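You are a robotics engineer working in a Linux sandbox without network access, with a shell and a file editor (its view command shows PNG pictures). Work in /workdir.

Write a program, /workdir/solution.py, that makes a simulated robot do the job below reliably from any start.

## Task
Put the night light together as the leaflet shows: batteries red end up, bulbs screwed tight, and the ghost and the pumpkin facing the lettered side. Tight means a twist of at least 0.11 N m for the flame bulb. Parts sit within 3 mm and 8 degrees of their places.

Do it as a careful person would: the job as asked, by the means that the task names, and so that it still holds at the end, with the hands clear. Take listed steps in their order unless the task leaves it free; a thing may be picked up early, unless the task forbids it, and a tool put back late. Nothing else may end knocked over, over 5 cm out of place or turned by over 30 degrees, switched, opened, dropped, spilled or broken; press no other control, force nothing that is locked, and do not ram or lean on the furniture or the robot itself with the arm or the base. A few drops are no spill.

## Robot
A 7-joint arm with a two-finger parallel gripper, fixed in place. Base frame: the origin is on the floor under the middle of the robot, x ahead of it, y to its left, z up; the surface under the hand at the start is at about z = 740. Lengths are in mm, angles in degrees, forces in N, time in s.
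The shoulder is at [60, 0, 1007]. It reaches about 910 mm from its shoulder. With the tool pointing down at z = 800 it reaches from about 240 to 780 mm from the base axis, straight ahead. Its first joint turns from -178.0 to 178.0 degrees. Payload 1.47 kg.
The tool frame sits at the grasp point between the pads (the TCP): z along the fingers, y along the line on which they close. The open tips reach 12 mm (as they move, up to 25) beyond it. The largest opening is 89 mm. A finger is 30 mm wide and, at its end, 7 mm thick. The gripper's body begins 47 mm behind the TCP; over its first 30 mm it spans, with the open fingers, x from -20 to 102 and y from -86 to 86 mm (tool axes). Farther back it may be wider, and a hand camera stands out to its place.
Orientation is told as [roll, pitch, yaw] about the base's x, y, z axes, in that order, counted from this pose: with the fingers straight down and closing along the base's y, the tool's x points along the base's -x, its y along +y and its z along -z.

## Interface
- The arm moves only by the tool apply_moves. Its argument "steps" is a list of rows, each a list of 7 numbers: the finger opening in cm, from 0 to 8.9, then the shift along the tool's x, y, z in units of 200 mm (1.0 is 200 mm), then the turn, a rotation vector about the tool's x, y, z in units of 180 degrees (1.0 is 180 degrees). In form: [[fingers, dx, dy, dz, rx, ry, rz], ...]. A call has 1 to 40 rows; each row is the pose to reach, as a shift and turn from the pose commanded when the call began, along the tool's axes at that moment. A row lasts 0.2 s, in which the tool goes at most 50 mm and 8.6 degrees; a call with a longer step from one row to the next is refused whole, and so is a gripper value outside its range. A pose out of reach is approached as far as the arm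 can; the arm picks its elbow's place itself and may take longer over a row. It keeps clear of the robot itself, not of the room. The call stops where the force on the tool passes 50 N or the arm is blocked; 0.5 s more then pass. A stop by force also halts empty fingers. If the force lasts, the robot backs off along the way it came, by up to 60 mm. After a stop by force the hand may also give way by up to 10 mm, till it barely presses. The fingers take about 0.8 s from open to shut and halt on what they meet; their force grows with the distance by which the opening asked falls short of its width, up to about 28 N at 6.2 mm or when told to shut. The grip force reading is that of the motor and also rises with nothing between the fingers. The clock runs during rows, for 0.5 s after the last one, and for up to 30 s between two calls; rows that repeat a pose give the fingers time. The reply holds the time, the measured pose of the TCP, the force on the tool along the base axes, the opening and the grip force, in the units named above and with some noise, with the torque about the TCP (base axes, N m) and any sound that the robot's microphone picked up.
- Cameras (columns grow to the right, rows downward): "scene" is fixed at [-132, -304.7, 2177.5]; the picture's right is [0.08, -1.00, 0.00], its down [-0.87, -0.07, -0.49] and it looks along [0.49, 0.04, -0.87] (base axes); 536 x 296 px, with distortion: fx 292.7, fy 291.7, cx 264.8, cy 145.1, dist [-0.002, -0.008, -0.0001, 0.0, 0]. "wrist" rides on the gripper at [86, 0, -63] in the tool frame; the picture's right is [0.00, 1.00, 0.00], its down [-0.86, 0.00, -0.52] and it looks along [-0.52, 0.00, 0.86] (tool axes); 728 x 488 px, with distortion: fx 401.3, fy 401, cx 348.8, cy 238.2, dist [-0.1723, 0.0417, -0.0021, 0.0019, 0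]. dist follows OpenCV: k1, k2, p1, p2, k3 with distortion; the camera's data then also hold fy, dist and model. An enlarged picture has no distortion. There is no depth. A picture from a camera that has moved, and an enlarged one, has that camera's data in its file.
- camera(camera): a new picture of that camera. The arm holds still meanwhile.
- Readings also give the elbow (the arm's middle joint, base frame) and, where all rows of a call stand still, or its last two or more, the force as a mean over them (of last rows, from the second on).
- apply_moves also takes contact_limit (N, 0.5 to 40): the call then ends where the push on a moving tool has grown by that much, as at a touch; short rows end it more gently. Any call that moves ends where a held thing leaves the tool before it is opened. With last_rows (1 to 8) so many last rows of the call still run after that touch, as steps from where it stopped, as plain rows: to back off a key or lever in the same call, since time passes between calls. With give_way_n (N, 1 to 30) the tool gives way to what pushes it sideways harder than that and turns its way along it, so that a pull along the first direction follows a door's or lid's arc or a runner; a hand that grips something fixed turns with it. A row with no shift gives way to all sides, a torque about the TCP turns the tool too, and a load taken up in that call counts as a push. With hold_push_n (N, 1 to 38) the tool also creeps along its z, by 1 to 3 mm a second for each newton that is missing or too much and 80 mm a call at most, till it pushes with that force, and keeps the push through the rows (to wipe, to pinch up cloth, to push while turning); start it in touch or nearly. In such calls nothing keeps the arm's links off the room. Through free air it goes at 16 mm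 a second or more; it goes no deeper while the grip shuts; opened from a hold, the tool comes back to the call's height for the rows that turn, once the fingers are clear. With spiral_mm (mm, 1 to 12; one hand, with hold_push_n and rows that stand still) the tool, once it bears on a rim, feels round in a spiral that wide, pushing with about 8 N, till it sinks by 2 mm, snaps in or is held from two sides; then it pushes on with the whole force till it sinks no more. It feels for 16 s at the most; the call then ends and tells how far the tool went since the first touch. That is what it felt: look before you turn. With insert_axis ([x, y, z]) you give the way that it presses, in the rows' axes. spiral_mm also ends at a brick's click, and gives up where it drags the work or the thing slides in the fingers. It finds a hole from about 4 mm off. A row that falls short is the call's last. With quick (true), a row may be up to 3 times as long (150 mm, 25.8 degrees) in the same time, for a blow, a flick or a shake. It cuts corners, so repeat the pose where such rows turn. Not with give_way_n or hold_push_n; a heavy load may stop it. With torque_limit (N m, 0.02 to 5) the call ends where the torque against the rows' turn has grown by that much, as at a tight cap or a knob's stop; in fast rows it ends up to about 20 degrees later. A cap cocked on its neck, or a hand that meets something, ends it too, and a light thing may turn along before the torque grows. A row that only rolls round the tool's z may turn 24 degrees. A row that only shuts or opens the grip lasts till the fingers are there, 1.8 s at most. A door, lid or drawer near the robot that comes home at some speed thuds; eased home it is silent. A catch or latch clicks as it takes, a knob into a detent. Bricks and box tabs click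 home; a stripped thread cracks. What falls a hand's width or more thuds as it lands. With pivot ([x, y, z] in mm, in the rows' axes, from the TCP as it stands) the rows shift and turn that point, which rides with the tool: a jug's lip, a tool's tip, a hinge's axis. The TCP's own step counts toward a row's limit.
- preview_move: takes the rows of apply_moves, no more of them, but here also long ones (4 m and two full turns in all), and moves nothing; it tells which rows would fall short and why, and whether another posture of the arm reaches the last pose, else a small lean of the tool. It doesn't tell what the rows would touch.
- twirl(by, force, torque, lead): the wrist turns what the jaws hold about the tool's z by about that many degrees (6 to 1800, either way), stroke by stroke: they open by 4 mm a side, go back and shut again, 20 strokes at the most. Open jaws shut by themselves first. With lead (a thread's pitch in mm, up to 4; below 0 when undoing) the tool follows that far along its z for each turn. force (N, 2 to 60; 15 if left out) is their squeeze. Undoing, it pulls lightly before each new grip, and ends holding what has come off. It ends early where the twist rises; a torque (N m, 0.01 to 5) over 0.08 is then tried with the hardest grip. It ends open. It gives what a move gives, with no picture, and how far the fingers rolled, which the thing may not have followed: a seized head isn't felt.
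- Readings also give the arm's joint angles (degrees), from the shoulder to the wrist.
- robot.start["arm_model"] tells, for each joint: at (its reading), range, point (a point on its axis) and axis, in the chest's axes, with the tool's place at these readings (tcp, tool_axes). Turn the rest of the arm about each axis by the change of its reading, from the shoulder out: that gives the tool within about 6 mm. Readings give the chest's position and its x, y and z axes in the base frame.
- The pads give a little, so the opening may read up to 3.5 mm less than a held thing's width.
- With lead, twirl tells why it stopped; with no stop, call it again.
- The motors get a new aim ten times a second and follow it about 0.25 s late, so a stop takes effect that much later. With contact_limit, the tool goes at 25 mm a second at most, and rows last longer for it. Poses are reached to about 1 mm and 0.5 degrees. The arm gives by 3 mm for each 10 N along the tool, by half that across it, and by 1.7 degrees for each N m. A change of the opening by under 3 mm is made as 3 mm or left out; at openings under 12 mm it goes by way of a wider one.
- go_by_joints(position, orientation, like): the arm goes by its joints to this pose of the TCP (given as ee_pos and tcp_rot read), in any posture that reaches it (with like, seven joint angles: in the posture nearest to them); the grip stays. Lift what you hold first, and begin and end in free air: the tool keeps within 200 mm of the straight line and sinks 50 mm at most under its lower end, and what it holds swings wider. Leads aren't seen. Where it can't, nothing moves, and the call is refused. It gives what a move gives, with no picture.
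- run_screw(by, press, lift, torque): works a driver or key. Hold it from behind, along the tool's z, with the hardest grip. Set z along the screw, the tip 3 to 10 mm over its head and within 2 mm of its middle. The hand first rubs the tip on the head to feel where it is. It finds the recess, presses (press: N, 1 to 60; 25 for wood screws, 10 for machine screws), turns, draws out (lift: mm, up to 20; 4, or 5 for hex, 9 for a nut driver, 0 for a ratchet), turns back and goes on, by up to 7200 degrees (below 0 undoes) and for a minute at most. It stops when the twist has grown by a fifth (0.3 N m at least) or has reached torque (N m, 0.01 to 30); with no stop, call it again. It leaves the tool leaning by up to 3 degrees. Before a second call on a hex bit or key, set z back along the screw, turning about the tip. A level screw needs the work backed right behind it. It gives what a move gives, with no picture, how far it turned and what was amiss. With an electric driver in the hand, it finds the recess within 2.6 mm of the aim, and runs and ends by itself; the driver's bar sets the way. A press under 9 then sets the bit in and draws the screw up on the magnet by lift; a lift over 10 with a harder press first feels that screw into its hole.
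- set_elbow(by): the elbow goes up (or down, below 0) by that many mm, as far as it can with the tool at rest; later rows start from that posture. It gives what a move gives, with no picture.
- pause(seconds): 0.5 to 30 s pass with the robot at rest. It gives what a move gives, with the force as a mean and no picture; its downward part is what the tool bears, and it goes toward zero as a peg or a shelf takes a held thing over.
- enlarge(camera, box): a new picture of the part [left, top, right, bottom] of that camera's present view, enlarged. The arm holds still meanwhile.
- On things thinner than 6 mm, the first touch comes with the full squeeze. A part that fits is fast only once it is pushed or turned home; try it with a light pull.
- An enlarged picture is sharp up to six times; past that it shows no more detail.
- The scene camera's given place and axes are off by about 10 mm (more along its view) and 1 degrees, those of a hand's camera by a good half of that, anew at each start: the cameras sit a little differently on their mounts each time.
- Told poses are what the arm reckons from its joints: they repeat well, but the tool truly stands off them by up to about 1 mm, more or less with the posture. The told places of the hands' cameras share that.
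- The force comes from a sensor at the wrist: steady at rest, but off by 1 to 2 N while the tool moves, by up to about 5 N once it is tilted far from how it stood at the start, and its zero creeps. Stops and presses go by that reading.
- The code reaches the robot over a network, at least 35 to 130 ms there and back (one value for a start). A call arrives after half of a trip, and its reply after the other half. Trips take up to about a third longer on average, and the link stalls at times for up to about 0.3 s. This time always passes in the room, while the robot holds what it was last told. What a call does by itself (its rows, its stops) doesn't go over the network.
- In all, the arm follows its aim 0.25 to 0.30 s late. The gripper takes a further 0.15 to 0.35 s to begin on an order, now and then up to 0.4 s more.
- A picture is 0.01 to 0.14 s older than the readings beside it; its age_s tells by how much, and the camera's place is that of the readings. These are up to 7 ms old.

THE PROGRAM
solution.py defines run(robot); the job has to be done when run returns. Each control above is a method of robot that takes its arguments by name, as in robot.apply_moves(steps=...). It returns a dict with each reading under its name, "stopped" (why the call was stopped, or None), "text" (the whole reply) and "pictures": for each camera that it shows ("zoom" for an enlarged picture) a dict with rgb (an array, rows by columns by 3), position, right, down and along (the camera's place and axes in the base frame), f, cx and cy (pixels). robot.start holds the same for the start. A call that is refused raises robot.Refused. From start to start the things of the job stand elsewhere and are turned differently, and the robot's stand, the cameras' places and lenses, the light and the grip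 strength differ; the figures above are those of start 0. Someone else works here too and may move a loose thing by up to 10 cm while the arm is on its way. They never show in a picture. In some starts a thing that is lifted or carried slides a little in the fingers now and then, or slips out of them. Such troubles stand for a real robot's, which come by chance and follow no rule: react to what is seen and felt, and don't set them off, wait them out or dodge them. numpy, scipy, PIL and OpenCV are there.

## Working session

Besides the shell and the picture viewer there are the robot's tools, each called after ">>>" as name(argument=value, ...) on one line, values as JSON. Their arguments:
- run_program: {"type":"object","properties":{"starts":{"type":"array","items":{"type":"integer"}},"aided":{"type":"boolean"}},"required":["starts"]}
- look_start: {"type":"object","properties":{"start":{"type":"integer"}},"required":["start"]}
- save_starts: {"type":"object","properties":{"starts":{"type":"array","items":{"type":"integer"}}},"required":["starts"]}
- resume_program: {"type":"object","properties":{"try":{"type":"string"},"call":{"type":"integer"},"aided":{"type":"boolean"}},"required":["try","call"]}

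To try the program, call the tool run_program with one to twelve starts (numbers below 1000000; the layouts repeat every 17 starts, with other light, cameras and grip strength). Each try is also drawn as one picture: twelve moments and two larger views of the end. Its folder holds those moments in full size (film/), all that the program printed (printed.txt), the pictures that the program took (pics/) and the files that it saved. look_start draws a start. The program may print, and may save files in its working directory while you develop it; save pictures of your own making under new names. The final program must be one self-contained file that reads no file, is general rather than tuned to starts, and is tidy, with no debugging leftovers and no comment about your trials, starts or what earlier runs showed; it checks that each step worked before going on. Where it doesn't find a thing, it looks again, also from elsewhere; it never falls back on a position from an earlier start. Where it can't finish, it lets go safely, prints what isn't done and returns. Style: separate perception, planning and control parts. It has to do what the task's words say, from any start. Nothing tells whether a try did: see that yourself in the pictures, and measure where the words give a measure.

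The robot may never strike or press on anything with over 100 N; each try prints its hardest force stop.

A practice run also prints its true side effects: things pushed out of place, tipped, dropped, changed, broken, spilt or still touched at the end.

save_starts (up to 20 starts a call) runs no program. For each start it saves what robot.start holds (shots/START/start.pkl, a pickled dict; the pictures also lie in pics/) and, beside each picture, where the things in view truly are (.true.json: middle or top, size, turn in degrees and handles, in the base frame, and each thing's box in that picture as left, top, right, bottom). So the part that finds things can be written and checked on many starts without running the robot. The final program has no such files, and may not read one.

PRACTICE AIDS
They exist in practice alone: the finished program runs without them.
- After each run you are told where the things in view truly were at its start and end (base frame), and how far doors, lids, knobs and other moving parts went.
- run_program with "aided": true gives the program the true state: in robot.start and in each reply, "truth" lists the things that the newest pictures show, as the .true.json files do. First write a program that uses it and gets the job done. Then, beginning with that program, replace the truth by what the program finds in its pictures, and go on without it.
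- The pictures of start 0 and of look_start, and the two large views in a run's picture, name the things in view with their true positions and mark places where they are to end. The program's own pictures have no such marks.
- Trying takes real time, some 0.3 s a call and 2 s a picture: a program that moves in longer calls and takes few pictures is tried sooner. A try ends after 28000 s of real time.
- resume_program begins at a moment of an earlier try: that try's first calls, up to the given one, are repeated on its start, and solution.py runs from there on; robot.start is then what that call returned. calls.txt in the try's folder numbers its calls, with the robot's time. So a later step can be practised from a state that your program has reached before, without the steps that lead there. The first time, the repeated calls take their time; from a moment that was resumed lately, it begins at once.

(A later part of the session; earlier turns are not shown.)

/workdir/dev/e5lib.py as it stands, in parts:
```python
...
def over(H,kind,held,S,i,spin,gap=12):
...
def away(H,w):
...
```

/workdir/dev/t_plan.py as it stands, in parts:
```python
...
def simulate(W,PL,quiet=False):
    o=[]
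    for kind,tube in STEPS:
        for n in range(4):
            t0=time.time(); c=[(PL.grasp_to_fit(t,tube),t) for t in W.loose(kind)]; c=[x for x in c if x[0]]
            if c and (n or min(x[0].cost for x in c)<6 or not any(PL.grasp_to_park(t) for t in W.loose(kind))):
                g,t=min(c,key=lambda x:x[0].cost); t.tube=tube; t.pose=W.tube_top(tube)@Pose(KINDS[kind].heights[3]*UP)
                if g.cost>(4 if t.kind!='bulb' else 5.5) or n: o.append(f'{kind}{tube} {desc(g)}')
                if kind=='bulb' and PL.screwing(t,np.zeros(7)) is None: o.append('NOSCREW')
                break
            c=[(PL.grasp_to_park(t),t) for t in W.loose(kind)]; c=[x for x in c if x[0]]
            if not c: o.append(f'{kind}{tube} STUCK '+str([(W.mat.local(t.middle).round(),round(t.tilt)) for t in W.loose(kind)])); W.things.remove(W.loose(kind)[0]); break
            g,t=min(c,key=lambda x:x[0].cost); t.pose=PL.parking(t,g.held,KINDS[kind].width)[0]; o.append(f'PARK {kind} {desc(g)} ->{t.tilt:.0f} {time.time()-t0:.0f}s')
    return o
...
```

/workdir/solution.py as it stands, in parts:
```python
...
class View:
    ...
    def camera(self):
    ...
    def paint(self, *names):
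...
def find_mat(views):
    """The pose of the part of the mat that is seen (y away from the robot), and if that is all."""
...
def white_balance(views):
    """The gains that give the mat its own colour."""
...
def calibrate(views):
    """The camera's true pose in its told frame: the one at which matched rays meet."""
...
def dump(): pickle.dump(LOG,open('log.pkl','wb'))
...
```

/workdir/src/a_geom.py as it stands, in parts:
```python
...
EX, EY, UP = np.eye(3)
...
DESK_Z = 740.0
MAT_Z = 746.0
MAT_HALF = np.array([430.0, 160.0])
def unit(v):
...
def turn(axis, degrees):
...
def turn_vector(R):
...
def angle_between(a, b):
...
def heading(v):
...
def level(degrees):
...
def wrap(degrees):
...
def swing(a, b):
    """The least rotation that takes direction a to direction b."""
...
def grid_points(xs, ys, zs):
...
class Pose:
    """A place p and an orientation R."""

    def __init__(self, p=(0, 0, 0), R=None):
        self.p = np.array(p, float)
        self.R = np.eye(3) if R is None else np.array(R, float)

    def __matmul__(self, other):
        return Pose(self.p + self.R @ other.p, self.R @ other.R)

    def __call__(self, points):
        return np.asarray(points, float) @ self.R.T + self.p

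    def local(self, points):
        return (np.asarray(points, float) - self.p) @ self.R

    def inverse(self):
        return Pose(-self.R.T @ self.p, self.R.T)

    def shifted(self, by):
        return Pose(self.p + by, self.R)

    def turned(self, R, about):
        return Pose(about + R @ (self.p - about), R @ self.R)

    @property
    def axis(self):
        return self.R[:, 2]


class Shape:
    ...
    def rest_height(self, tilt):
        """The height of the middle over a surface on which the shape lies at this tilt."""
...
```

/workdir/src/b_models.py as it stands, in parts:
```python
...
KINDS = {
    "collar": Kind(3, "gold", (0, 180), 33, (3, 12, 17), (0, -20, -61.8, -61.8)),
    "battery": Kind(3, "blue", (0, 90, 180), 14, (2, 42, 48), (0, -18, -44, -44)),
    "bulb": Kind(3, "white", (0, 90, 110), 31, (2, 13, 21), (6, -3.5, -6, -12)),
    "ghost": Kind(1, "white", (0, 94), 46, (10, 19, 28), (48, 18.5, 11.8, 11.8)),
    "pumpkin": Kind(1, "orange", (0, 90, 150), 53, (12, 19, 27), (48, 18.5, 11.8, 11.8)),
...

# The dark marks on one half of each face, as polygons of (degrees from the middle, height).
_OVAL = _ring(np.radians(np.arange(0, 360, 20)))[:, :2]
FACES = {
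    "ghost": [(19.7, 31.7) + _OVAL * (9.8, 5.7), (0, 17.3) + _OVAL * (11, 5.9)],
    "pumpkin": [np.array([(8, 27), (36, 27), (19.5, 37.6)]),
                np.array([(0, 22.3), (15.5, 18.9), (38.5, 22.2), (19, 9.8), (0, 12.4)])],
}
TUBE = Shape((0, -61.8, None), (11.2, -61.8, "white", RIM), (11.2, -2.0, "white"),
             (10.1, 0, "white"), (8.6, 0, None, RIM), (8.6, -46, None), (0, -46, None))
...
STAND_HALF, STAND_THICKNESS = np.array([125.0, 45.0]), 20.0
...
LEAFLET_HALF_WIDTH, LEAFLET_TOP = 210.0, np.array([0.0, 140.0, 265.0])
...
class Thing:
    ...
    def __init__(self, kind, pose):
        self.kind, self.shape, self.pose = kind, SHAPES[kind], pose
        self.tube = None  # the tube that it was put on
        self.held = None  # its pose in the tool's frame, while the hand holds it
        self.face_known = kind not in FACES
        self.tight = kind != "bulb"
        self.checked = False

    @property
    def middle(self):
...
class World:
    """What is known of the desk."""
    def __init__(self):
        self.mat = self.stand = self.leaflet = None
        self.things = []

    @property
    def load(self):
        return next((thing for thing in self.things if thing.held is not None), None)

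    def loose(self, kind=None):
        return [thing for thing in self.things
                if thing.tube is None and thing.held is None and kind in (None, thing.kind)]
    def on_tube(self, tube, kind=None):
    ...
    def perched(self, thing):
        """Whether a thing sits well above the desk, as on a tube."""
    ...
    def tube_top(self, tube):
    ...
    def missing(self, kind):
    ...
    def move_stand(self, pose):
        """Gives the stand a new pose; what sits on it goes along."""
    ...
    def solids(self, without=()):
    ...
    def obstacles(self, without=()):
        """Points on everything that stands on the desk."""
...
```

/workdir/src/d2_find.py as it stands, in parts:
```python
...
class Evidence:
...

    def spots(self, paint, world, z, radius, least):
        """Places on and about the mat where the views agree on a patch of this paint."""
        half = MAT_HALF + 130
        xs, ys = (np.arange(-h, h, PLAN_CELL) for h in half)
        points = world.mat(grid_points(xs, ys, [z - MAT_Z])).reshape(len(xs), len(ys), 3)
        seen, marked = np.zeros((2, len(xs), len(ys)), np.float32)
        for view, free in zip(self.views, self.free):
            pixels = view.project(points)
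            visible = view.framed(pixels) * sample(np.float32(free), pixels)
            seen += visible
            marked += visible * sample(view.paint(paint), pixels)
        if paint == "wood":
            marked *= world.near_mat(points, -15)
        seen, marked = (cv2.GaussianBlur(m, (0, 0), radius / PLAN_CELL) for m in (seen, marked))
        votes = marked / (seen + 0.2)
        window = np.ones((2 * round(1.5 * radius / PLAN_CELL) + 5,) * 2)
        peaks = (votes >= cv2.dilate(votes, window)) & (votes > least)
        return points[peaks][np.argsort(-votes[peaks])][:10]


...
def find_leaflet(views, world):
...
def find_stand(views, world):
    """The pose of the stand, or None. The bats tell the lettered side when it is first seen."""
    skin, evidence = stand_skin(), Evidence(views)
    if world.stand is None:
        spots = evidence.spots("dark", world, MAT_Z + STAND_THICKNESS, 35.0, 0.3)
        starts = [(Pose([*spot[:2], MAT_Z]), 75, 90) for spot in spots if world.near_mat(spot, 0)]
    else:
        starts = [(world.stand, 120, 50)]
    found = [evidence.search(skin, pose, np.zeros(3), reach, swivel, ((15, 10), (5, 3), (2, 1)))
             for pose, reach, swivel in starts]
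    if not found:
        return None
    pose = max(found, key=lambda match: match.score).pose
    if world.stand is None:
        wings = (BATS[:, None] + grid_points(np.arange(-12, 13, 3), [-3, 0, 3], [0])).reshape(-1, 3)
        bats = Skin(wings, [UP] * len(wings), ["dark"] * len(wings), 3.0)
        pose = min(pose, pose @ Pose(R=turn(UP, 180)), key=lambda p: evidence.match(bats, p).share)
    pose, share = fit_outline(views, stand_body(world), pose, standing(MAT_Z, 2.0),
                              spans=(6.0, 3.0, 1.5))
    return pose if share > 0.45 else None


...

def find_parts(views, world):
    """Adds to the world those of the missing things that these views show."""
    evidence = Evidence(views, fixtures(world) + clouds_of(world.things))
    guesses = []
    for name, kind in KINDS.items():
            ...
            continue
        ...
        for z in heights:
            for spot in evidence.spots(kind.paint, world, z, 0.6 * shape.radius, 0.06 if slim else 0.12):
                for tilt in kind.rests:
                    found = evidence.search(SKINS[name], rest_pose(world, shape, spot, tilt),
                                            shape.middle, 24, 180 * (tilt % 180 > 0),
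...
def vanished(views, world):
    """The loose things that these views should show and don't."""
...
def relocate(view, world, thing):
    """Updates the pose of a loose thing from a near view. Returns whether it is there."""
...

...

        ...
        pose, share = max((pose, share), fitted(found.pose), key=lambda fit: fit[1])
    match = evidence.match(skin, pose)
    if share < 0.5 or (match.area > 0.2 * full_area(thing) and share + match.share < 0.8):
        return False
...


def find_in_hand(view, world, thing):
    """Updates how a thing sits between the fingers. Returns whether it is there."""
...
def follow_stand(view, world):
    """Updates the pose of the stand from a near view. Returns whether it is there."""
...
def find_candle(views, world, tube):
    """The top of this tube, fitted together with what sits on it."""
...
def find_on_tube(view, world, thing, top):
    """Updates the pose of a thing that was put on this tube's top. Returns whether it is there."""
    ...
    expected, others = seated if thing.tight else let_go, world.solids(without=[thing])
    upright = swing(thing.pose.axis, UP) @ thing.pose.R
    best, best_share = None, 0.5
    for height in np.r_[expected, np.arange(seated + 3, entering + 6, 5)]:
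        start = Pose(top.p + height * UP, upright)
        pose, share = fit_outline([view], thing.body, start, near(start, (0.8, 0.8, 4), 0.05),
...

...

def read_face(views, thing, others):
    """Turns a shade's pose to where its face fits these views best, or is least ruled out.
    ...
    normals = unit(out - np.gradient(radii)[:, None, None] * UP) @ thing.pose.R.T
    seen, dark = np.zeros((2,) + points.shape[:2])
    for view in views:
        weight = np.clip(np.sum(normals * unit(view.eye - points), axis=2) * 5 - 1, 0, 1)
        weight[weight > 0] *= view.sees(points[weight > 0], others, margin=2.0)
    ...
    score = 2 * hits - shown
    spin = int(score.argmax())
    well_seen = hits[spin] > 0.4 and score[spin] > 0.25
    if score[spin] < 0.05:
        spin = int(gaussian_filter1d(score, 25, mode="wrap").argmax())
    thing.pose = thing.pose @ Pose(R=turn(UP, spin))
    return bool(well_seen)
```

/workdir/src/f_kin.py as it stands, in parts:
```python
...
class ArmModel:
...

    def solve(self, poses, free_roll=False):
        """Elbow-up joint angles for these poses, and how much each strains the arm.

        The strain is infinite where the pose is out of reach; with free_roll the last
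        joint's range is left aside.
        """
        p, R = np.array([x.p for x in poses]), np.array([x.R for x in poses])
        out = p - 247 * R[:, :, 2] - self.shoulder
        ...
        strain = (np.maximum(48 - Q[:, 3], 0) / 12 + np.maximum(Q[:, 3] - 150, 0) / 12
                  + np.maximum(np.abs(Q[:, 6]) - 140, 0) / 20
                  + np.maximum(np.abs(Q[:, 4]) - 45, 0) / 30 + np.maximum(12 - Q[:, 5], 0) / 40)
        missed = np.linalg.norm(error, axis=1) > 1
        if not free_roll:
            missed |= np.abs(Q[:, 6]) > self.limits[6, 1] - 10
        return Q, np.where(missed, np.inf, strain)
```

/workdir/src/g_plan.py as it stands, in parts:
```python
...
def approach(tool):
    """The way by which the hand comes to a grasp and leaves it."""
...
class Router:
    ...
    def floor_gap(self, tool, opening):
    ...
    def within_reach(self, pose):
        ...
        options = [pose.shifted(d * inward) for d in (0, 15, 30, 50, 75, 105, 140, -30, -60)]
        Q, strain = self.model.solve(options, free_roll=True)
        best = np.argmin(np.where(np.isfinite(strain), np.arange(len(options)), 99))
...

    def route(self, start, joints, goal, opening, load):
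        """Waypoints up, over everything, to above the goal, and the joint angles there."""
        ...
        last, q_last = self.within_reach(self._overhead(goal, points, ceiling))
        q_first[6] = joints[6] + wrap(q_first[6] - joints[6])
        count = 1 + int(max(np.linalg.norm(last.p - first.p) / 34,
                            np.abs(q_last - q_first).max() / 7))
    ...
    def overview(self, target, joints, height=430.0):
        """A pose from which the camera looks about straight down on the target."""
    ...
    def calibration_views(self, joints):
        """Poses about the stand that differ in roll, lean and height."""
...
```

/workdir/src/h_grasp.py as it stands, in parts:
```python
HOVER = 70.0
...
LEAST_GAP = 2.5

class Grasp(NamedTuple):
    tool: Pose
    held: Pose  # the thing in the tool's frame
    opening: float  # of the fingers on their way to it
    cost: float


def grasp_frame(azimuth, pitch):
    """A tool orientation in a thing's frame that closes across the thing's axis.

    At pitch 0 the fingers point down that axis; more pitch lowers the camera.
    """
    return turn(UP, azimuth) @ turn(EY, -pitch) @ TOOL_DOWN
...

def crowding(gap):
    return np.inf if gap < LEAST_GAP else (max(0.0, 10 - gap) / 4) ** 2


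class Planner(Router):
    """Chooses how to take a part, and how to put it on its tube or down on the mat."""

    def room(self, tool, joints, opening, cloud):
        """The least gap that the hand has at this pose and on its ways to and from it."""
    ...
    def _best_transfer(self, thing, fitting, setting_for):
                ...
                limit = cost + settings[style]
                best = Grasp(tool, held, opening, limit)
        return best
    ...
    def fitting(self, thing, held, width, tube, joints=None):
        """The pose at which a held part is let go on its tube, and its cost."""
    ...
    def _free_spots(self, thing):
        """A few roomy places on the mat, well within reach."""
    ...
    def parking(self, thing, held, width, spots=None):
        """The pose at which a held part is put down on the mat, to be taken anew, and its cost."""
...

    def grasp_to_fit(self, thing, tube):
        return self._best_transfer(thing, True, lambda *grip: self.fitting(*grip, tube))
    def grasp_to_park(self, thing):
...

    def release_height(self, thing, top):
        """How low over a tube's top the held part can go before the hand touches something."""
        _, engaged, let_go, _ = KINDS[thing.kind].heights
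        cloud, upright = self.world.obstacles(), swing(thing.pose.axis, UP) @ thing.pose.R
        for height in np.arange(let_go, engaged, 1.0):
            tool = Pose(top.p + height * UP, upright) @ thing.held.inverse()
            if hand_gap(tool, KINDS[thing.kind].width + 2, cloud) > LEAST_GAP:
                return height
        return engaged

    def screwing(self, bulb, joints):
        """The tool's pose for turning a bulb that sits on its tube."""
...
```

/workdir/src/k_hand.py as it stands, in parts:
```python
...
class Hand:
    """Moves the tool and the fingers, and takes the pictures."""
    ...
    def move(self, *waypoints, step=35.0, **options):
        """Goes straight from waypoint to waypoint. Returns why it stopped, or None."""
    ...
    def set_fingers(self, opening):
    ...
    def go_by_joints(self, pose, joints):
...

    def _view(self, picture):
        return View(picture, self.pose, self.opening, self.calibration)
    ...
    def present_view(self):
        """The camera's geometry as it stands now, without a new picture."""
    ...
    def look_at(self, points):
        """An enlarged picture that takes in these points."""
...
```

```bash
cd /workdir; python3 - <<'E'
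import re
def sub(f,a,b,n=1):
    s=open(f).read(); assert s.count(a)>=1,(f,a); open(f,'w').write(s.replace(a,b) if n==0 else s.replace(a,b,n))
# kinematics: the dead zone is only a strain
sub('src/f_kin.py','''    def solve(self, poses, free_roll=False):
        """Elbow-up joint angles for these poses, and how much each strains the arm.

        The strain is infinite where the pose is out of reach; with free_roll the last
        joint's range is left aside.
        """
''','''    def solve(self, poses):
        """Elbow-up joint angles for these poses, and how much each strains the arm.

        The strain is infinite where the pose is out of reach. The last joint may come out
        a little beyond its range: the arm makes that up by swinging its elbow.
        """
''')
sub('src/f_kin.py','''                  + np.maximum(np.abs(Q[:, 6]) - 140, 0) / 20
''','''                  + (np.maximum(np.abs(Q[:, 6]) - 135, 0) / 25) ** 2
''')
sub('src/f_kin.py','''        missed = np.linalg.norm(error, axis=1) > 1
        if not free_roll:
            missed |= np.abs(Q[:, 6]) > self.limits[6, 1] - 10
        return Q, np.where(missed, np.inf, strain)
''','''        return Q, np.where(np.linalg.norm(error, axis=1) > 1, np.inf, strain)
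''')
sub('src/g_plan.py','self.model.solve(options, free_roll=True)','self.model.solve(options)')
sub('src/g_plan.py','''        q_first[6] = joints[6] + wrap(q_first[6] - joints[6])
''','''        roll = self.model.solve([goal])[0][0, 6]
        q_first[6] = joints[6] + wrap(q_first[6] - joints[6])
        q_last[6] = roll + wrap(q_last[6] - roll)
''')
sub('src/g_plan.py','''    def route(self, start''','''    def aloft(self, pose):
        """This orientation, high over the leaflet and near the robot, with its joint angles."""
        outward = (pose.p - 150 * pose.axis - self.model.shoulder) * [1, 1, 0]
        wrist = self.model.shoulder + unit(outward) * np.clip(np.linalg.norm(outward), 360, 460)
        place = [*(wrist + 150 * pose.axis)[:2], DESK_Z + LEAFLET_TOP[2] + 90]
        return self.within_reach(Pose(place, pose.R))

    def route(self, start''')
sub('src/b_models.py','''        self.checked = False

''','''        self.checked = False  # seen to sit in its place
        self.parked = False  # put down on the mat for a better grasp
        self.misses = 0

''')
sub('src/a_geom.py','''    @property
    def axis(self):
        return self.R[:, 2]
''','''    def upright(self):
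        return Pose(self.p, swing(self.axis, UP) @ self.R)

    def close_to(self, other, distance, degrees):
        return (np.linalg.norm(other.p - self.p) < distance
                and np.linalg.norm(turn_vector(self.R.T @ other.R)) < degrees)

    @property
    def axis(self):
        return self.R[:, 2]
''')
# grasps
sub('src/h_grasp.py','''class Grasp(NamedTuple):
    tool: Pose
    held: Pose  # the thing in the tool's frame
    opening: float  # of the fingers on their way to it
    cost: float
''','''class Grasp(NamedTuple):
    thing: Thing
    fitting: bool  # whether the thing can go on its tube in this grasp
    held: Pose  # the thing in the tool's frame
    width: float
    opening: float  # of the fingers on their way to it
    cost: float

    @property
    def tool(self):
        return self.thing.pose @ self.held.inverse()
''')
sub('src/h_grasp.py','best = Grasp(tool, held, opening, limit)','best = Grasp(thing, fitting, held, width, opening, limit)')
sub('src/h_grasp.py','''def crowding(gap):
    return np.inf if gap < LEAST_GAP else (max(0.0, 10 - gap) / 4) ** 2
''','''def crowding(gap):
    return np.inf if gap < LEAST_GAP else (max(0.0, 10 - gap) / 4) ** 2


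def cheapest(grasps):
    return min((grasp for grasp in grasps if grasp), default=None,
               key=lambda grasp: grasp.cost + 2 * grasp.thing.misses)
''')
sub('src/h_grasp.py','''    def release_height(self, thing, top):
        """How low over a tube's top the held part can go before the hand touches something."""
        _, engaged, let_go, _ = KINDS[thing.kind].heights
        cloud, upright = self.world.obstacles(), swing(thing.pose.axis, UP) @ thing.pose.R
        for height in np.arange(let_go, engaged, 1.0):
            tool = Pose(top.p + height * UP, upright) @ thing.held.inverse()
''','''    def next_grasp(self, kind, tube):
        """The best grasp toward putting a part of this kind on the tube, or None.

        It may be one that only parks the part, or a neighbour that is in the way.
        """
        parts = self.world.loose(kind)
        parts = [part for part in parts if self.world.perched(part)] or parts
        direct = cheapest(self.grasp_to_fit(part, tube) for part in parts)
        if direct and (direct.cost < 6 or direct.thing.parked):
            return direct
        neighbours = [thing for thing in self.world.loose() if thing.kind not in (kind, "cup")
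                      and any(np.linalg.norm(thing.middle - part.middle) < 110 for part in parts)]
        return (cheapest(self.grasp_to_park(part) for part in parts if not part.parked) or direct
                or cheapest(self.grasp_to_park(thing) for thing in neighbours + parts))

    def release_height(self, thing, top):
        """How low over a tube's top the held part can go before the hand touches something."""
        _, engaged, let_go, _ = KINDS[thing.kind].heights
        cloud = self.world.obstacles()
        for height in np.arange(let_go - 0.5, engaged - 2):
            tool = Pose(top.p + height * UP, thing.pose.upright().R) @ thing.held.inverse()
''')
sub('src/h_grasp.py','''                return height
        return engaged
''','''                return height
        return engaged - 2
''')
# perception details
sub('src/d2_find.py','''    upright = swing(thing.pose.axis, UP) @ thing.pose.R
    best, best_share''','''    best, best_share''')
sub('src/d2_find.py','start = Pose(top.p + height * UP, upright)','start = Pose(top.p + height * UP, thing.pose.upright().R)')
sub('src/d2_find.py','''    spin = int(score.argmax())
    well_seen = hits[spin] > 0.4 and score[spin] > 0.25
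    if score[spin] < 0.05:
        spin = int(gaussian_filter1d(score, 25, mode="wrap").argmax())
    thing.pose = thing.pose @ Pose(R=turn(UP, spin))
    return bool(well_seen)
''','''    spin = int(score.argmax())
    well_seen = bool(hits[spin] > 0.4 and score[spin] > 0.25)
    if well_seen or not thing.face_known or score[0] < -0.3:
        if score[spin] < 0.05:
            spin = int(gaussian_filter1d(score, 25, mode="wrap").argmax())
        thing.pose, thing.face_known = thing.pose @ Pose(R=turn(UP, spin)), well_seen
        if thing.held is not None:
            thing.held = thing.held @ Pose(R=turn(UP, spin))
    return well_seen
''')
sub('src/d2_find.py','def read_face(views, thing, others):','def read_face(views, world, thing):')
sub('src/d2_find.py','''    seen, dark = np.zeros((2,) + points.shape[:2])
''','''    seen, dark = np.zeros((2,) + points.shape[:2])
    others = world.solids(without=[thing])
''')
sub('src/d2_find.py','''    match = evidence.match(skin, pose)
    if share < 0.5 or''','''    if thing.kind == "battery":
        flipped = pose.turned(turn(pose.R[:, 1], 180), pose(thing.shape.middle))
        pose = max(pose, flipped, key=lambda way: evidence.match(skin, way).score)
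    match = evidence.match(skin, pose)
    if share < 0.5 or''')
sub('src/d2_find.py','''    def spots(self, paint, world, z, radius, least):
        """Places on and about the mat where the views agree on a patch of this paint."""
        half = MAT_HALF + 130
''','''    def spots(self, paint, world, z, radius, least, border=0):
        """Places on and about the mat where the views agree on a patch of this paint."""
        half = MAT_HALF + border
''')
sub('src/d2_find.py','def find_parts(views, world):','def find_parts(views, world, border=130):')
sub('src/d2_find.py','''            for spot in evidence.spots(kind.paint, world, z, 0.6 * shape.radius, 0.06 if slim else 0.12):
''','''            for spot in evidence.spots(kind.paint, world, z, 0.6 * shape.radius,
                                       0.06 if slim else 0.12, border):
''')
sub('src/d2_find.py','''MAT_Z + STAND_THICKNESS, 35.0, 0.3)''','''MAT_Z + STAND_THICKNESS, 35.0, 0.3, 130)''')
sub('src/k_hand.py','''    def _view(self''','''    def twirl(self, degrees, torque):
        """Screws what lies between the fingers. Returns whether the twist rose to the torque."""
        self.reply = self.robot.twirl(by=degrees, force=15, torque=torque,
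                                      lead=float(np.sign(degrees)) * THREAD_PITCH)
        self.asked_opening = self.opening
        return "rose to the torque" in (self.reply["stopped"] or "")

    def _view(self''')
sub('src/b_models.py','''# The dark marks''','''THREAD_PITCH = 2.0
TIGHTENING_TORQUE = 0.2  # N m, with a good margin over the 0.11 that is asked for

# The dark marks''')
E
cat > src/l_mover.py <<'E'
class Setback(Exception):
    """A step went otherwise than planned."""


class Mover:
    """Takes the hand about the desk, and watches over what it holds."""

    SQUEEZE = 8.0

    def __init__(self, hand, planner):
        self.hand, self.planner, self.world = hand, planner, planner.world

    def go(self, *waypoints, **options):
        """Goes straight through these poses. Returns why it stopped, or None."""
        stopped = self.hand.move(*waypoints, **options)
        self._watch_load(stopped)
        return stopped

    def shift(self, by, **options):
        return self.go(self.hand.pose.shifted(by), **options)

    def _watch_load(self, stopped):
        hand, load = self.hand, self.world.load
        if load is None:
            return
        if stopped:
            hand.set_fingers(hand.asked_opening)
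        load.pose = hand.pose @ load.held
        if hand.opening < hand.asked_opening + 1.5:
            self.world.lose(load)
            raise Setback(f"the {load.kind} slipped out of the fingers")

    def _fly(self, goal):
        """Goes over everything to above the goal. Returns whether the posture is as planned."""
        hand, load = self.hand, self.world.load
        cargo = np.zeros((0, 3)) if load is None else load.held(load.shape.cloud[::5])
        way, joints = self.planner.route(hand.pose, hand.joints, goal, hand.asked_opening, cargo)
        return not self.go(*way) and np.abs(hand.joints - joints).max() < 35

    def untwist(self, goal):
        """Brings the arm into its elbow-up posture for the goal, high in free air."""
        self.go(self.planner.aloft(self.hand.pose)[0])
        self._watch_load(self.hand.go_by_joints(*self.planner.aloft(goal)))

    def travel(self, goal):
        """Goes to a pose in free air, coming down on it with care."""
        if not self._fly(goal):
            self.untwist(goal)
            self._fly(goal)
        above = self.hand.pose
        if not above.close_to(goal, 400, 10):
            raise Setback("the arm doesn't get there")
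        stopped = self.go(goal, contact_limit=8) if not above.close_to(goal, 2, 1) else None
        if stopped and not self.hand.pose.close_to(goal, 4, 2):
            self.go(above)
            raise Setback("the way down is barred")

    def grip(self, grasp):
        """Goes from above to the grasp, and shuts the fingers on the thing."""
        hand, thing, tool = self.hand, grasp.thing, grasp.tool
        tool = tool.shifted(max(0.0, 1.5 - self.planner.floor_gap(tool, grasp.width)) * UP)
        hover = tool.shifted(HOVER * approach(tool))
        self.go(hover)
        stopped = (self.go(tool.shifted(8 * approach(tool)), step=4, contact_limit=4)
                   or self.go(tool, step=1.5, contact_limit=3))
        if hand.pose.close_to(tool, 4, 3):
            if stopped:
                self.shift(1.0 * UP)
            hand.set_fingers(grasp.width - self.SQUEEZE)
            if abs(hand.opening + 0.7 - grasp.width) < 3.5:
                thing.held = hand.pose.inverse() @ thing.pose
                return
            hand.set_fingers(grasp.opening)
        self.go(hover, step=15)
        thing.misses += 1
        raise Setback(f"the fingers missed the {thing.kind}")

    def release(self):
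        """Opens the fingers and draws them away."""
        self.world.load.held = None
        self.hand.set_fingers(self.hand.opening + 10)
        self.shift(HOVER * approach(self.hand.pose), step=15)


E
cat > src/m_scout.py <<'E'
def surroundings(*clouds):
    """The corners of a box around these points, with a margin."""
    points = np.vstack(clouds)
    return grid_points(*np.transpose([points.min(axis=0) - 4, points.max(axis=0) + 4]))


class Scout:
    """Takes the camera about and keeps the world up to date."""

    def __init__(self, mover):
        self.mover, self.hand = mover, mover.hand
        self.planner, self.world = mover.planner, mover.world

    def _views_from(self, tools):
        views = []
        for tool in filter(None, tools):
            if self.world.load is None:
                self.hand.asked_opening = 89.0
            try:
                self.mover.travel(tool)
            except Setback:
                continue
            views.append(self.hand.look())
        return views

    def overviews(self, targets, height=430.0):
        return self._views_from(self.planner.overview(target, self.hand.joints, height)
                                for target in targets)

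    def _sweep(self, xs=(-390, -130, 130, 390), y=0, height=430.0):
        targets = self.world.mat(grid_points(xs, [y], [0]))
        backward = self.world.mat.local(self.hand.pose.p)[0] > 0
        return self.overviews(targets[::-1] if backward else targets, height)

    def _find_mat(self):
        first, views = self.hand.present_view(), []
        mat = find_mat([first])[0]
        spare = [500 * level(azimuth) + MAT_Z * UP for azimuth in (0, 50, -50, 100, -100)]
        for count, target in enumerate(spare[:1] + spare):
            target = mat.p if mat is not None and count < 2 else target
            if count == 0:
                self.mover.untwist(self.planner.overview(target, self.hand.joints, 520.0)
                                   or self.hand.pose)
            views += self.overviews([target], 520.0)
            mat, whole = find_mat([first] + views)
            if whole:
                self.world.mat = mat
                return views
        raise Setback("the mat isn't found")

    def _find_fixtures(self, views, near_views=()):
        self.hand.calibration.mount_error = calibrate([*views, *near_views])
        world = self.world
        world.mat, world.stand = find_mat(views)[0], None
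        world.leaflet = find_leaflet(views, world) or world.leaflet
        world.stand = find_stand([*views, *near_views], world)

    def survey(self):
        """Finds the mat, the leaflet, the stand and the parts, and calibrates the camera."""
        world = self.world
        views = self._find_mat() + self._sweep()
        self.hand.calibration.balance = white_balance(views)
        self._find_fixtures(views)
        if world.stand is None:
            views = self._sweep(height=480.0)
            self._find_fixtures(views)
        if world.stand is None:
            raise Setback("the stand isn't found")
        rough = world.stand
        near_views = self._views_from(self.planner.calibration_views(self.hand.joints))
        self._find_fixtures(views, near_views)
        if world.stand is None:
            world.stand = rough
            self.recover_stand()
        find_parts(views + near_views, world)
        for thing in world.things:
            if thing.kind in FACES:
                read_face(views + near_views, world, thing)
                thing.face_known = False
        self.search([kind for kind in KINDS if kind != "cup"])

    def recover_stand(self):
        """Finds the stand again after it was moved."""
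        for height in (400.0, 480.0, 340.0):
            pose = find_stand(self.overviews([self.world.stand.p], height), self.world)
            if pose is not None:
                return self.world.move_stand(pose)
        raise Setback("the stand isn't found")

    def _update(self, views, border):
        world = self.world
        world.move_stand(find_stand(views, world) or world.stand)
        for thing in vanished(views, world):
            world.lose(thing)
        find_parts(views, world, border)

    def search(self, kinds):
        """Looks ever wider, and from ever other places, while parts of these kinds are missing."""
        world = self.world

        def about_losses():
            spots = [[*(spot + side * world.mat.R[:, 0])[:2], MAT_Z]
                     for spot in world.losses[-2:] for side in (-70, 70)]
            world.losses.clear()
            return self.overviews(np.array(spots), 380.0)

        looks = ((about_losses, 160), (self._sweep, 160),
                 (lambda: self._sweep((-480, -260, 0, 260, 480), 190, 380.0), 280),
                 (lambda: self._sweep((-560, -320, -100, 100, 320, 560), -60, 330.0), 280))
        for look, border in looks:
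            if any(world.missing(kind) for kind in kinds):
                views = look()
                if views:
                    self._update(views, border)

    def close_view(self, target, cloud, azimuth=None):
        """An enlarged picture of these points, taken toward about this azimuth."""
        tool = (self.planner.close_view(target, self.hand.joints, azimuth)
                or self.planner.close_view(target, self.hand.joints))
        if tool is None:
            raise Setback("there is no place to look from")
        self.mover.travel(tool)
        return self.hand.look_at(surroundings(cloud))

    def find_face(self, thing):
        """Looks at a shade from the sides where its face may be, till it is seen."""
        views = []
        for _ in range(3):
            wider = thing.middle + 1.5 * (thing.cloud - thing.middle)
            views.append(self.close_view(thing.middle, wider, heading(thing.pose.R[:, 1])))
            self.confirm(views[-1], thing)
            if read_face(views, self.world, thing):
                return

    def confirm(self, view, thing):
        """Updates the pose of a loose thing from a near view, or goes to find it."""
        if not relocate(view, self.world, thing):
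            self.world.lose(thing)
            self.search([thing.kind])
            raise Setback(f"the {thing.kind} wasn't where it had been seen")


E
cat > src/n_job.py <<'E'
# =============================================================================
# The job
# =============================================================================

# The leaflet's order; the outer candles go first, as they are lower than the middle one.
STEPS = [*product(("collar", "battery", "bulb"), (0, 2, 1)),
         ("ghost", 0), ("corn", 2), ("pumpkin", 1)]
TUBE_NAMES = ("left", "middle", "right")
MOST_TRIES = 10
FACE_TOLERANCE = 4.0


class Assembler:
    """Puts the parts on their tubes, and checks each before it goes on."""

    def __init__(self, robot):
        self.hand, self.world = Hand(robot), World()
        self.planner = Planner(self.hand.model, self.world, self.hand.told_mount)
        self.mover = Mover(self.hand, self.planner)
        self.scout = Scout(self.mover)

    def undone(self):
        return [(kind, tube) for kind, tube in STEPS
                if not any(thing.checked for thing in self.world.on_tube(tube, kind))]

    def assemble(self):
        """Does the steps in their order. A tube on which one fails gets no further parts."""
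        barred = set()
        for kind, tube in self.undone():
            if tube not in barred and not self.complete(kind, tube):
                barred.add(tube)

    def review(self):
        """Checks the shades once more, now that all work about them is over."""
        for kind, tube in STEPS[-3:]:
            for shade in self.world.on_tube(tube, kind):
                shade.checked = False
                self.complete(kind, tube)

    def complete(self, kind, tube):
        for _ in range(MOST_TRIES):
            try:
                self.attempt(kind, tube)
                return True
            except Setback as setback:
                print(f"{kind}, {TUBE_NAMES[tube]} tube: {setback}")
        return False

    def attempt(self, kind, tube):
        """Takes this step on from wherever it stands."""
        world, fresh = self.world, not self.world.on_tube(tube, kind)
        if world.load is not None:
            self.park(world.load)
        if fresh:
            self.fit(self.fetch(kind, tube), tube)
        thing = world.on_tube(tube, kind)[0]
        if not thing.tight:
            self.screw(thing)
        self.inspect(thing, from_here=fresh)
        thing.checked = True

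    def fetch(self, kind, tube):
        """Returns a part of this kind, held so that it can go on the tube."""
        for _ in range(5):
            if not self.world.loose(kind):
                self.scout.search([kind])
            if not self.world.loose(kind):
                raise Setback("the part isn't found")
            for thing in self.world.loose(kind):
                if not thing.face_known:
                    self.scout.find_face(thing)
            grasp = self.planner.next_grasp(kind, tube)
            if grasp is None:
                self.world.lose(self.world.loose(kind)[0])
                self.scout.search([kind])
                raise Setback("the hand has no way to take the part")
            if self.take(grasp):
                if grasp.fitting:
                    return grasp.thing
                self.park(grasp.thing)
        raise Setback("no good grasp was found")

    def take(self, grasp):
        """Looks at a thing from above and lifts it. Returns False if it calls for a new plan."""
        thing, planned, world = grasp.thing, grasp.tool, self.world
        self.hand.asked_opening = grasp.opening
        self.mover.travel(planned.shifted(HOVER * approach(planned)))
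        view = self.hand.look()
        self.scout.confirm(view, thing)
        gone = vanished([view], world)
        for other in gone:
            world.lose(other)
        self.scout.search([other.kind for other in gone])
        if gone or not grasp.tool.close_to(planned, 7, 10):
            return False
        rise = 110 if world.perched(thing) else 50
        self.mover.grip(grasp)
        self.mover.shift(rise * UP, step=15)
        return True

    def check_grip(self, view, thing):
        if not find_in_hand(view, self.world, thing):
            raise Setback(f"the {thing.kind} doesn't sit well in the fingers")
        if thing.kind in FACES:
            read_face([view], self.world, thing)

    def park(self, thing):
        """Puts the held thing down on a free place of the mat."""
        hand, goal = self.hand, self.planner.parking(thing, thing.held, self.hand.opening)[0]
        goal = goal or self.planner.any_place(thing)
        self.mover.travel(goal.shifted(50 * UP) @ thing.held.inverse())
        find_in_hand(hand.look(), self.world, thing)
        tool = goal @ thing.held.inverse()
        self.mover.go(tool.shifted(50 * UP))
        if not self.mover.go(tool.shifted(8 * UP), step=4, contact_limit=3):
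            self.mover.go(tool.shifted(-12 * UP), step=1, contact_limit=2.5)
        self.mover.release()
        thing.parked = True

    def placed(self, thing, top, height):
        """The pose of a part on a tube's axis, turned no more than it must be."""
        return Pose(top.p + height * UP, top.R if thing.kind in FACES else thing.pose.upright().R)

    def bring(self, thing, tube):
        """Carries the held part to over its tube, and finds both there."""
        world, height = self.world, KINDS[thing.kind].heights[0] + 35
        for _ in range(4):
            goal = self.planner.fitting(thing, thing.held, self.hand.opening, tube,
                                        self.hand.joints)[0]
            if goal is None:
                break
            self.mover.travel(Pose(world.tube_top(tube).p + height * UP, goal.R)
                              @ thing.held.inverse())
            view = self.hand.look()
            self.check_grip(view, thing)
            if not follow_stand(view, world):
                self.scout.recover_stand()
            elif thing.pose.close_to(self.placed(thing, world.tube_top(tube), height), 7, 8):
                return
        raise Setback(f"the {thing.kind} can't go on its tube in this grasp")

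    def fit(self, thing, tube):
        """Puts the held part on its tube and lets go."""
        world, (entering, _, let_go, seated) = self.world, KINDS[thing.kind].heights
        for aside in np.array([(0, 0, 0), (0, 0, 0), (1.5, 0, 0), (-1.5, 0, 0)]):
            self.bring(thing, tube)
            top, gap = world.tube_top(tube), 25 if thing.kind == "collar" else 10
            self.mover.go(self.placed(thing, top, entering + gap) @ thing.held.inverse())
            view = self.hand.look_at(surroundings(thing.cloud, top(TUBE.cloud * [1, 1, 0.6])))
            self.check_grip(view, thing)
            top, share = find_candle([view], world, tube)
            aside = turn(UP, heading(top.p - view.eye)) @ aside
            if share > 0.4 and self.lower(thing, top.shifted(aside)):
                self.mover.release()
                thing.tube, thing.pose = tube, self.placed(thing, top, seated if thing.tight else let_go)
                return
        raise Setback(f"the {thing.kind} doesn't go on")

    def lower(self, thing, top):
        """Feels the held part down onto a tube. If it doesn't engage, lifts it off again."""
        entering, engaged, _, _ = KINDS[thing.kind].heights
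        tool = self.placed(thing, top, 0) @ thing.held.inverse()
        self.mover.go(tool.shifted((entering + 6) * UP))
        self.mover.go(tool.shifted((entering + 4) * UP))
        release, before = self.planner.release_height(thing, top), np.inf
        stopped = self.mover.go(tool.shifted(release * UP), step=1.5, contact_limit=4)
        while stopped and release + 2 < thing.pose.p[2] - top.p[2] < before - 0.7:
            before = thing.pose.p[2] - top.p[2]
            stopped = self.mover.shift((release - before) * UP, step=1.0, contact_limit=4)
        height = thing.pose.p[2] - top.p[2]
        if height > engaged:
            self.mover.shift((entering + 15 - height) * UP, step=8)
        return height <= engaged

    def screw(self, bulb):
        """Takes a bulb that sits on its tube from above, and turns it tight."""
        hand, tool = self.hand, self.planner.screwing(bulb, self.hand.joints)
        if tool is None:
            raise Setback("the hand has no way to the bulb")
        hand.asked_opening, foot = 46.0, bulb.pose.p
        self.mover.travel(tool.shifted(50 * UP))
        self.locate(bulb, from_here=True)
        self.require(bulb, bulb.tilt < 6 and self.misfit(bulb)[2] < 9, "isn't on its thread")
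        if not hand.pose.close_to(tool, 60, 3):
            self.mover.travel(tool.shifted(50 * UP))
        tool = tool.shifted(bulb.pose.p - foot)
        self.mover.go(tool.shifted(45 * UP))
        self.mover.go(tool, step=3, contact_limit=4)
        if hand.pose.close_to(tool, 3, 3):
            self.mover.go(tool)
            bulb.tight = any(hand.twirl(1440, TIGHTENING_TORQUE) for _ in range(2))
            hand.set_fingers(46.0)
        self.mover.shift(55 * UP, step=15)
        if not bulb.tight:
            raise Setback("the bulb didn't get tight")

    def misfit(self, thing):
        """How far a part is from its seat, in the stand's axes."""
        return self.world.tube_top(thing.tube).local(thing.pose.p) - KINDS[thing.kind].heights[3] * UP

    def locate(self, thing, from_here):
        """Finds a part on its tube, and its face; if need be from several sides."""
        world, ahead = self.world, heading(self.world.stand.R[:, 1])
        for azimuth in [None] * from_here + [ahead, ahead + 40, ahead - 40]:
            top = world.tube_top(thing.tube)
            cloud = np.vstack([thing.cloud, top(TUBE.cloud)])
            view = (self.hand.look_at(surroundings(cloud)) if azimuth is None
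                    else self.scout.close_view(thing.middle, cloud, azimuth))
            seen, share = find_candle([view], world, thing.tube)
            if share < 0.4:
                if azimuth is not None:
                    self.scout.recover_stand()
                continue
            world.move_stand(world.stand.shifted(seen.p - top.p))
            if find_on_tube(view, world, thing, seen) and (
                    thing.kind not in FACES or read_face([view], world, thing)):
                return
        if thing.kind in FACES and find_on_tube(view, world, thing, seen):
            thing.face_known = False
            self.require(thing, False, "doesn't show its face")
        world.lose(thing)
        raise Setback(f"the {thing.kind} isn't on its tube")

    def require(self, thing, condition, otherwise):
        """Unless the condition holds, the part counts as loose again, to be fitted anew."""
        if not condition:
            thing.tube, thing.tight = None, thing.kind != "bulb"
            raise Setback(f"the {thing.kind} {otherwise}")

    def inspect(self, thing, from_here):
        """Checks that a part sits in its place, the right way round."""
        self.locate(thing, from_here)
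        top, seated = self.world.tube_top(thing.tube), KINDS[thing.kind].heights[3]
        home = np.linalg.norm(self.misfit(thing)) < 2.5 and thing.tilt < 6
        if thing.kind == "bulb" and not home:
            thing.tight = False
            raise Setback("the bulb isn't screwed home")
        self.require(thing, home, "isn't seated")
        if thing.kind in FACES:
            askew = wrap(heading(thing.pose.R[:, 1]) - heading(top.R[:, 1]))
            self.require(thing, abs(askew) <= FACE_TOLERANCE, f"is turned by {askew:.0f} degrees")
        thing.pose = self.placed(thing, top, seated)

    def withdraw(self):
        """Puts down whatever the hand still holds, and takes the hand clear."""
        for _ in range(3):
            try:
                if self.world.load is not None:
                    self.park(self.world.load)
                self.mover.travel(self.planner.aloft(self.hand.pose)[0])
                return
            except Setback as setback:
                print(f"withdrawing: {setback}")


def run(robot):
    assembler = Assembler(robot)
    try:
        assembler.scout.survey()
        assembler.assemble()
        assembler.review()
    except (Setback, robot.Refused) as trouble:
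        print(f"Giving up: {trouble}")
    assembler.withdraw()
    undone = [f"{kind} on the {TUBE_NAMES[tube]} tube" for kind, tube in assembler.undone()]
    print("Not done: " + ", ".join(undone) if undone else "The night light is put together.")
E
python3 - <<'E'
def sub(f,a,b,n=1):
    s=open(f).read(); assert s.count(a)>=1,(f,a); open(f,'w').write(s.replace(a,b) if n==0 else s.replace(a,b,n))
sub('/workdir/src/b_models.py','''        self.things = []

''','''        self.things = []
        self.losses = []  # where things were last seen that have to be found again

    def lose(self, thing):
        self.things.remove(thing)
        self.losses.append(thing.middle)

''')
sub('/workdir/src/h_grasp.py','''    def grasp_to_fit(self''','''    def any_place(self, thing):
        """A pose just over the mat for a held part, tilted as it is."""
        spot = (self._free_spots(thing) or [(self.world.mat.p, 0)])[0][0]
        return thing.pose.shifted(spot + thing.shape.rest_height(thing.tilt) * UP - thing.middle)

    def grasp_to_fit(self''')
E
cat > dev/trace.py <<'E'


# ---- development tracing ----
import pickle, time, traceback
np.set_printoptions(suppress=True,precision=1,linewidth=200)
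_L=open('dev.log','w'); _S={'n':0,'A':None,'t0':time.time(),'truth':None}; _SNAP=[]
def log(*a):
    A=_S['A']; print('%4d %5.0fs'%(_S['n'],A.hand.reply['clock'] if A else 0),*a,file=_L,flush=True)
_print=print
def print(*a,**k):
    if 'file' not in k: log('PRINT',*a)
    _print(*a,**k)
class _Robot:
    def __init__(s,r): s._r=r; s.start=r.start; s.Refused=r.Refused
    def __getattr__(s,k):
        f=getattr(s._r,k)
        def g(**kw):
            _S['n']+=1
            try: r=f(**kw)
            except s.Refused as e: _S['n']-=_S.get('uncount',0); log('REFUSED',k,str(e)[:150]); raise
            if r.get('truth'): _S['truth']=r['truth']
            st=r.get('stopped'); snd=[(a,b) for a,b in r.items() if 'sound' in a or 'heard' in a]
            if st or snd: log('  stop',k,(st or '')[:90],r.get('ft_force'),snd or '')
            return r
        return g
def _pl(x):
    if isinstance(x,Pose): return ('P',x.p,x.R)
    if isinstance(x,Thing): return ('T',{k:_pl(v) for k,v in x.__dict__.items() if k!='shape'})
    if isinstance(x,list): return [_pl(v) for v in x]
    return x
def _state():
    A=_S['A']; return dict(n=_S['n'],world={k:_pl(v) for k,v in A.world.__dict__.items()},mount=_pl(A.hand.calibration.mount_error),balance=A.hand.calibration.balance,asked=A.hand.asked_opening,joints=A.hand.joints,tool=_pl(A.hand.pose),opening=A.hand.opening)
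_view0=Hand._view
def _view(self,p):
    v=_view0(self,p)
    if _S['A'] and p is not self.first_picture: _SNAP.append(dict(_state(),pic={k:x for k,x in p.items() if k!='rgb'}))
    return v
Hand._view=_view
NAMES={'collar':'drip collar','battery':'battery','bulb':'flame bulb','ghost':'ghost shade','pumpkin':'pumpkin shade','corn':'candy corn shade'}
def _terr(t):
    T=[x for x in _S['truth'] or [] if x['name']==NAMES.get(t.kind)]
    if not T: return ''
    x=min(T,key=lambda x:np.linalg.norm(x['centre']-t.middle)); return 'err %s tilt %.0f/%.0f'%(t.middle-x['centre'],t.tilt,x['tilt'])+(' yaw %.0f'%wrap(heading(t.pose.R[:,0])-x['yaw']) if t.kind in FACES else '')
def _wrapf(name,after,before=None,cls=None):
    f=getattr(cls,name) if cls else globals()[name]
    def g(*a,**k):
        b=before(*a,**k) if before else None
        r=f(*a,**k); after(r,b,*a); return r
    setattr(cls,name,g) if cls else globals().__setitem__(name,g)
_fo=fit_outline
def fit_outline(*a,**k):
    r=_fo(*a,**k); _S['share']=round(r[1],2); return r
def _pitch(h):
    e=h.R.T@UP; y=h.R.T@EY; return np.degrees(np.arctan2(e@np.cross(y,UP),-e[2]))
_wrapf('relocate',lambda r,b,v,w,t:log(' relocate',t.kind,r,_S['share'],t.pose.p-b.p,_terr(t)),lambda v,w,t:t.pose)
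_wrapf('find_in_hand',lambda r,b,v,w,t:log(' in_hand',r,_S['share'],t.held.p-b.p,'%.1f'%angle_between(t.held.axis,b.axis)),lambda v,w,t:t.held)
_wrapf('follow_stand',lambda r,b,v,w:log(' stand',r,_S['share'],w.stand.p-b.p),lambda v,w:w.stand)
_wrapf('find_candle',lambda r,b,v,w,i:log(' candle',round(r[1],2),r[0].p-w.tube_top(i).p))
_wrapf('find_on_tube',lambda r,b,v,w,t,top:log(' on_tube',t.kind,r,_S['share'],top.local(t.pose.p),_terr(t)))
_wrapf('read_face',lambda r,b,v,w,t:log(' face',t.kind,r,'%.0f'%wrap(heading(t.pose.R[:,0])-heading(b.R[:,0])),_terr(t)),lambda v,w,t:t.pose)
_wrapf('find_stand',lambda r,b,v,w:log(' find_stand',len(v),_S.get('share'),r and (r.p,round(heading(r.R[:,0]),1))))
_wrapf('vanished',lambda r,b,v,w:r and log(' vanished',[(t.kind,t.middle) for t in r]))
_wrapf('find_parts',lambda r,b,v,w,*a:log(' parts',len(v),[(t.kind,w.mat.local(t.middle)[:2].round().tolist(),round(t.tilt)) for t in w.things if t not in b and t.kind!='cup'],'missing',[k for k in KINDS if w.missing(k)]),lambda v,w,*a:list(w.things))
_wrapf('calibrate',lambda r,b,v:log(' calibrate',len(v),r.p,turn_vector(r.R)))
_wrapf('next_grasp',lambda g,b,s,k,i:log('GRASP',k,i,g and (g.thing.kind,'fit' if g.fitting else 'PARK','cost %.1f lean %.0f pitch %.0f'%(g.cost,angle_between(g.tool.axis,-UP),_pitch(g.held)),g.thing.middle)),cls=Planner)
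_wrapf('grip',lambda r,b,s,g:log(' grip',s.hand.opening,s.hand.reply['grasp_force'],s.hand.pose.p-g.tool.p,s.hand.joints),cls=Mover)
_wrapf('untwist',lambda r,b,s,g:log(' untwist',b,s.hand.joints),lambda s,g:s.hand.joints,cls=Mover)
_wrapf('lower',lambda r,b,s,t,top:log(' lower',r,top.local(t.pose.p),s.hand.force,s.hand.joints),cls=Assembler)
_wrapf('twirl',lambda r,b,s,*a:log(' twirl',r,s.reply.get('fingers rolled'),s.pose.p-b.p),lambda s,*a:s.pose,cls=Hand)
_STATES=[]
_wrapf('attempt',lambda *a:None,lambda s,k,i:(_STATES.append(_state()),log('STEP',k,i,'real %.0f cpu %.0f'%(time.time()-_S['t0'],time.process_time()))),cls=Assembler)
_init=Assembler.__init__
def _ainit(s,r): _init(s,r); _S['A']=s
Assembler.__init__=_ainit
_run=run
def run(robot):
    try: _run(_Robot(robot))
    except Exception: log(traceback.format_exc()); raise
    finally:
        pickle.dump(dict(snaps=_SNAP,states=_STATES,start={k:v for k,v in robot.start.items() if k!='pictures'}),open('snap.pkl','wb')); log('END real %.0f'%(time.time()-_S['t0']))
E
cat > dev/mk.sh <<'E'
#!/bin/bash
cd /workdir; cat src/*.py "$@" > solution.py; python3 -m py_compile solution.py
E
dev/mk.sh dev/trace.py; sed -i 's/g,t=min(c,key=lambda x:x\[0\].cost)/g,t=min(c,key=lambda x:x[0].cost)/' dev/t_plan.py; export OMP_NUM_THREADS=1 OPENBLAS_NUM_THREADS=1; (python3 dev/t_plan.py 0 > /tmp/p0 2>&1 & python3 dev/t_plan.py 1 > /tmp/p1 2>&1; wait); cat /tmp/p0 /tmp/p1
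```

```text
011_start0 [] 8
011_start3 ['PARK bulb c2.7 l0 p-90 o45 ->90 2s', 'bulb1 c2.5 l40 p40 o45'] 9
012_start5 [] 9
012_start11 ['battery1 STUCK [(array([-31., 190.,   2.]), 92)]', 'PARK bulb c3.1 l10 p-100 o45 ->90 1s', 'bulb1 c2.5 l40 p40 o45'] 11
012_start14 ['PARK battery c3.6 l0 p-90 o28 ->90 2s', 'battery1 c4.8 l30 p30 o28', 'PARK bulb c3.0 l0 p-90 o45 ->90 2s', 'bulb1 c3.9 l50 p50 o45', 'PARK ghost c1.8 l40 p-40 o60 ->0 2s', 'ghost0 c0.2 l0 p0 o60'] 12
012_start16 ['PARK bulb c3.6 l30 p120 o45 ->90 2s', 'bulb1 c3.2 l50 p50 o45'] 8
012_start1 ['PARK bulb c3.0 l10 p-80 o45 ->90 2s', 'bulb2 c2.7 l50 p50 o45', 'PARK bulb c4.4 l0 p-90 o45 ->90 2s', 'bulb1 c3.4 l50 p50 o45', 'PARK ghost c2.4 l40 p-40 o60 ->0 1s', 'ghost0 c1.0 l0 p0 o60'] 13
012_start4 ['PARK battery c3.3 l0 p-90 o28 ->90 4s', 'battery1 c5.0 l30 p30 o28', 'bulb1 c5.6 l40 p40 o38'] 11
012_start7 ['bulb1 c5.9 l70 p70 o45'] 8
012_start12 ['PARK bulb c2.8 l10 p-100 o45 ->90 3s', 'bulb2 c2.5 l40 p40 o45', 'PARK bulb c5.5 l40 p-130 o45 ->90 1s', 'bulb1 c2.5 l40 p40 o45'] 11
012_start15 ['PARK battery c4.6 l10 p-100 o28 ->90 2s', 'battery1 c5.9 l80 p80 o28', 'bulb2 c5.9 l70 p70 o45', 'PARK bulb c4.2 l20 p-130 o45 ->110 1s', 'bulb1 c3.4 l60 p60 o45'] 9
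```

>>> run_program(starts=[10], aided=true)

```text
start 10: the program ran to its end; ended at 982 s after 375 calls; force stops 0; side effects: none; picture: runs/014_start10/film.png
truly, at the start (base frame, mm): candle stand middle [548.0, -240.0, 809.0], turned 82.0 degrees; drip collar middle [378.0, -41.0, 755.0], turned 62.0 degrees; battery middle [571.0, -14.0, 771.0], turned 82.0 degrees; drip collar middle [447.0, 196.0, 755.0], turned -157.0 degrees; battery middle [377.0, 191.0, 771.0], turned 44.0 degrees; drip collar middle [337.0, 133.0, 755.0], turned 101.0 degrees; battery middle [529.0, 261.0, 771.0], turned 11.0 degrees; ghost shade middle [481.0, -575.0, 776.0], turned -148.0 degrees; pumpkin shade middle [384.0, -325.0, 774.0], turned 0.0 degrees; candy corn shade middle [498.0, -460.0, 777.0], turned -16.0 degrees; flame bulb middle [338.0, -239.0, 761.0], turned -148.0 degrees; flame bulb middle [416.0, -577.0, 761.0], turned -99.0 degrees; flame bulb middle [335.0, -424.0, 761.0], turned -140.0 degrees
truly, at the end (base frame, mm): candle stand middle [548.0, -240.0, 809.0], turned 82.0 degrees; drip collar middle [560.0, -161.0, 795.0], turned 55.0 degrees; drip collar middle [537.0, -319.0, 795.0], turned 149.0 degrees; drip collar middle [549.0, -240.0, 820.0], turned 41.0 degrees; ghost shade middle [536.0, -319.0, 890.0], turned 80.0 degrees; pumpkin shade middle [548.0, -239.0, 913.0], turned 81.0 degrees; candy corn shade middle [560.0, -161.0, 891.0], turned 25.0 degrees; flame bulb middle [560.0, -161.0, 866.0], turned 43.0 degrees; flame bulb middle [548.0, -240.0, 891.0], turned -132.0 degrees; flame bulb middle [537.0, -319.0, 866.0], turned -106.0 degrees; lamp board middle [452.0, -164.0, 751.0], turned -90.0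 degrees; night light leaflet middle [771.0, -168.0, 873.0], turned -98.0 degrees
corn, right tube: the corn wasn't where it had been seen
pumpkin, middle tube: the pumpkin is turned by 4 degrees
The night light is put together.
```

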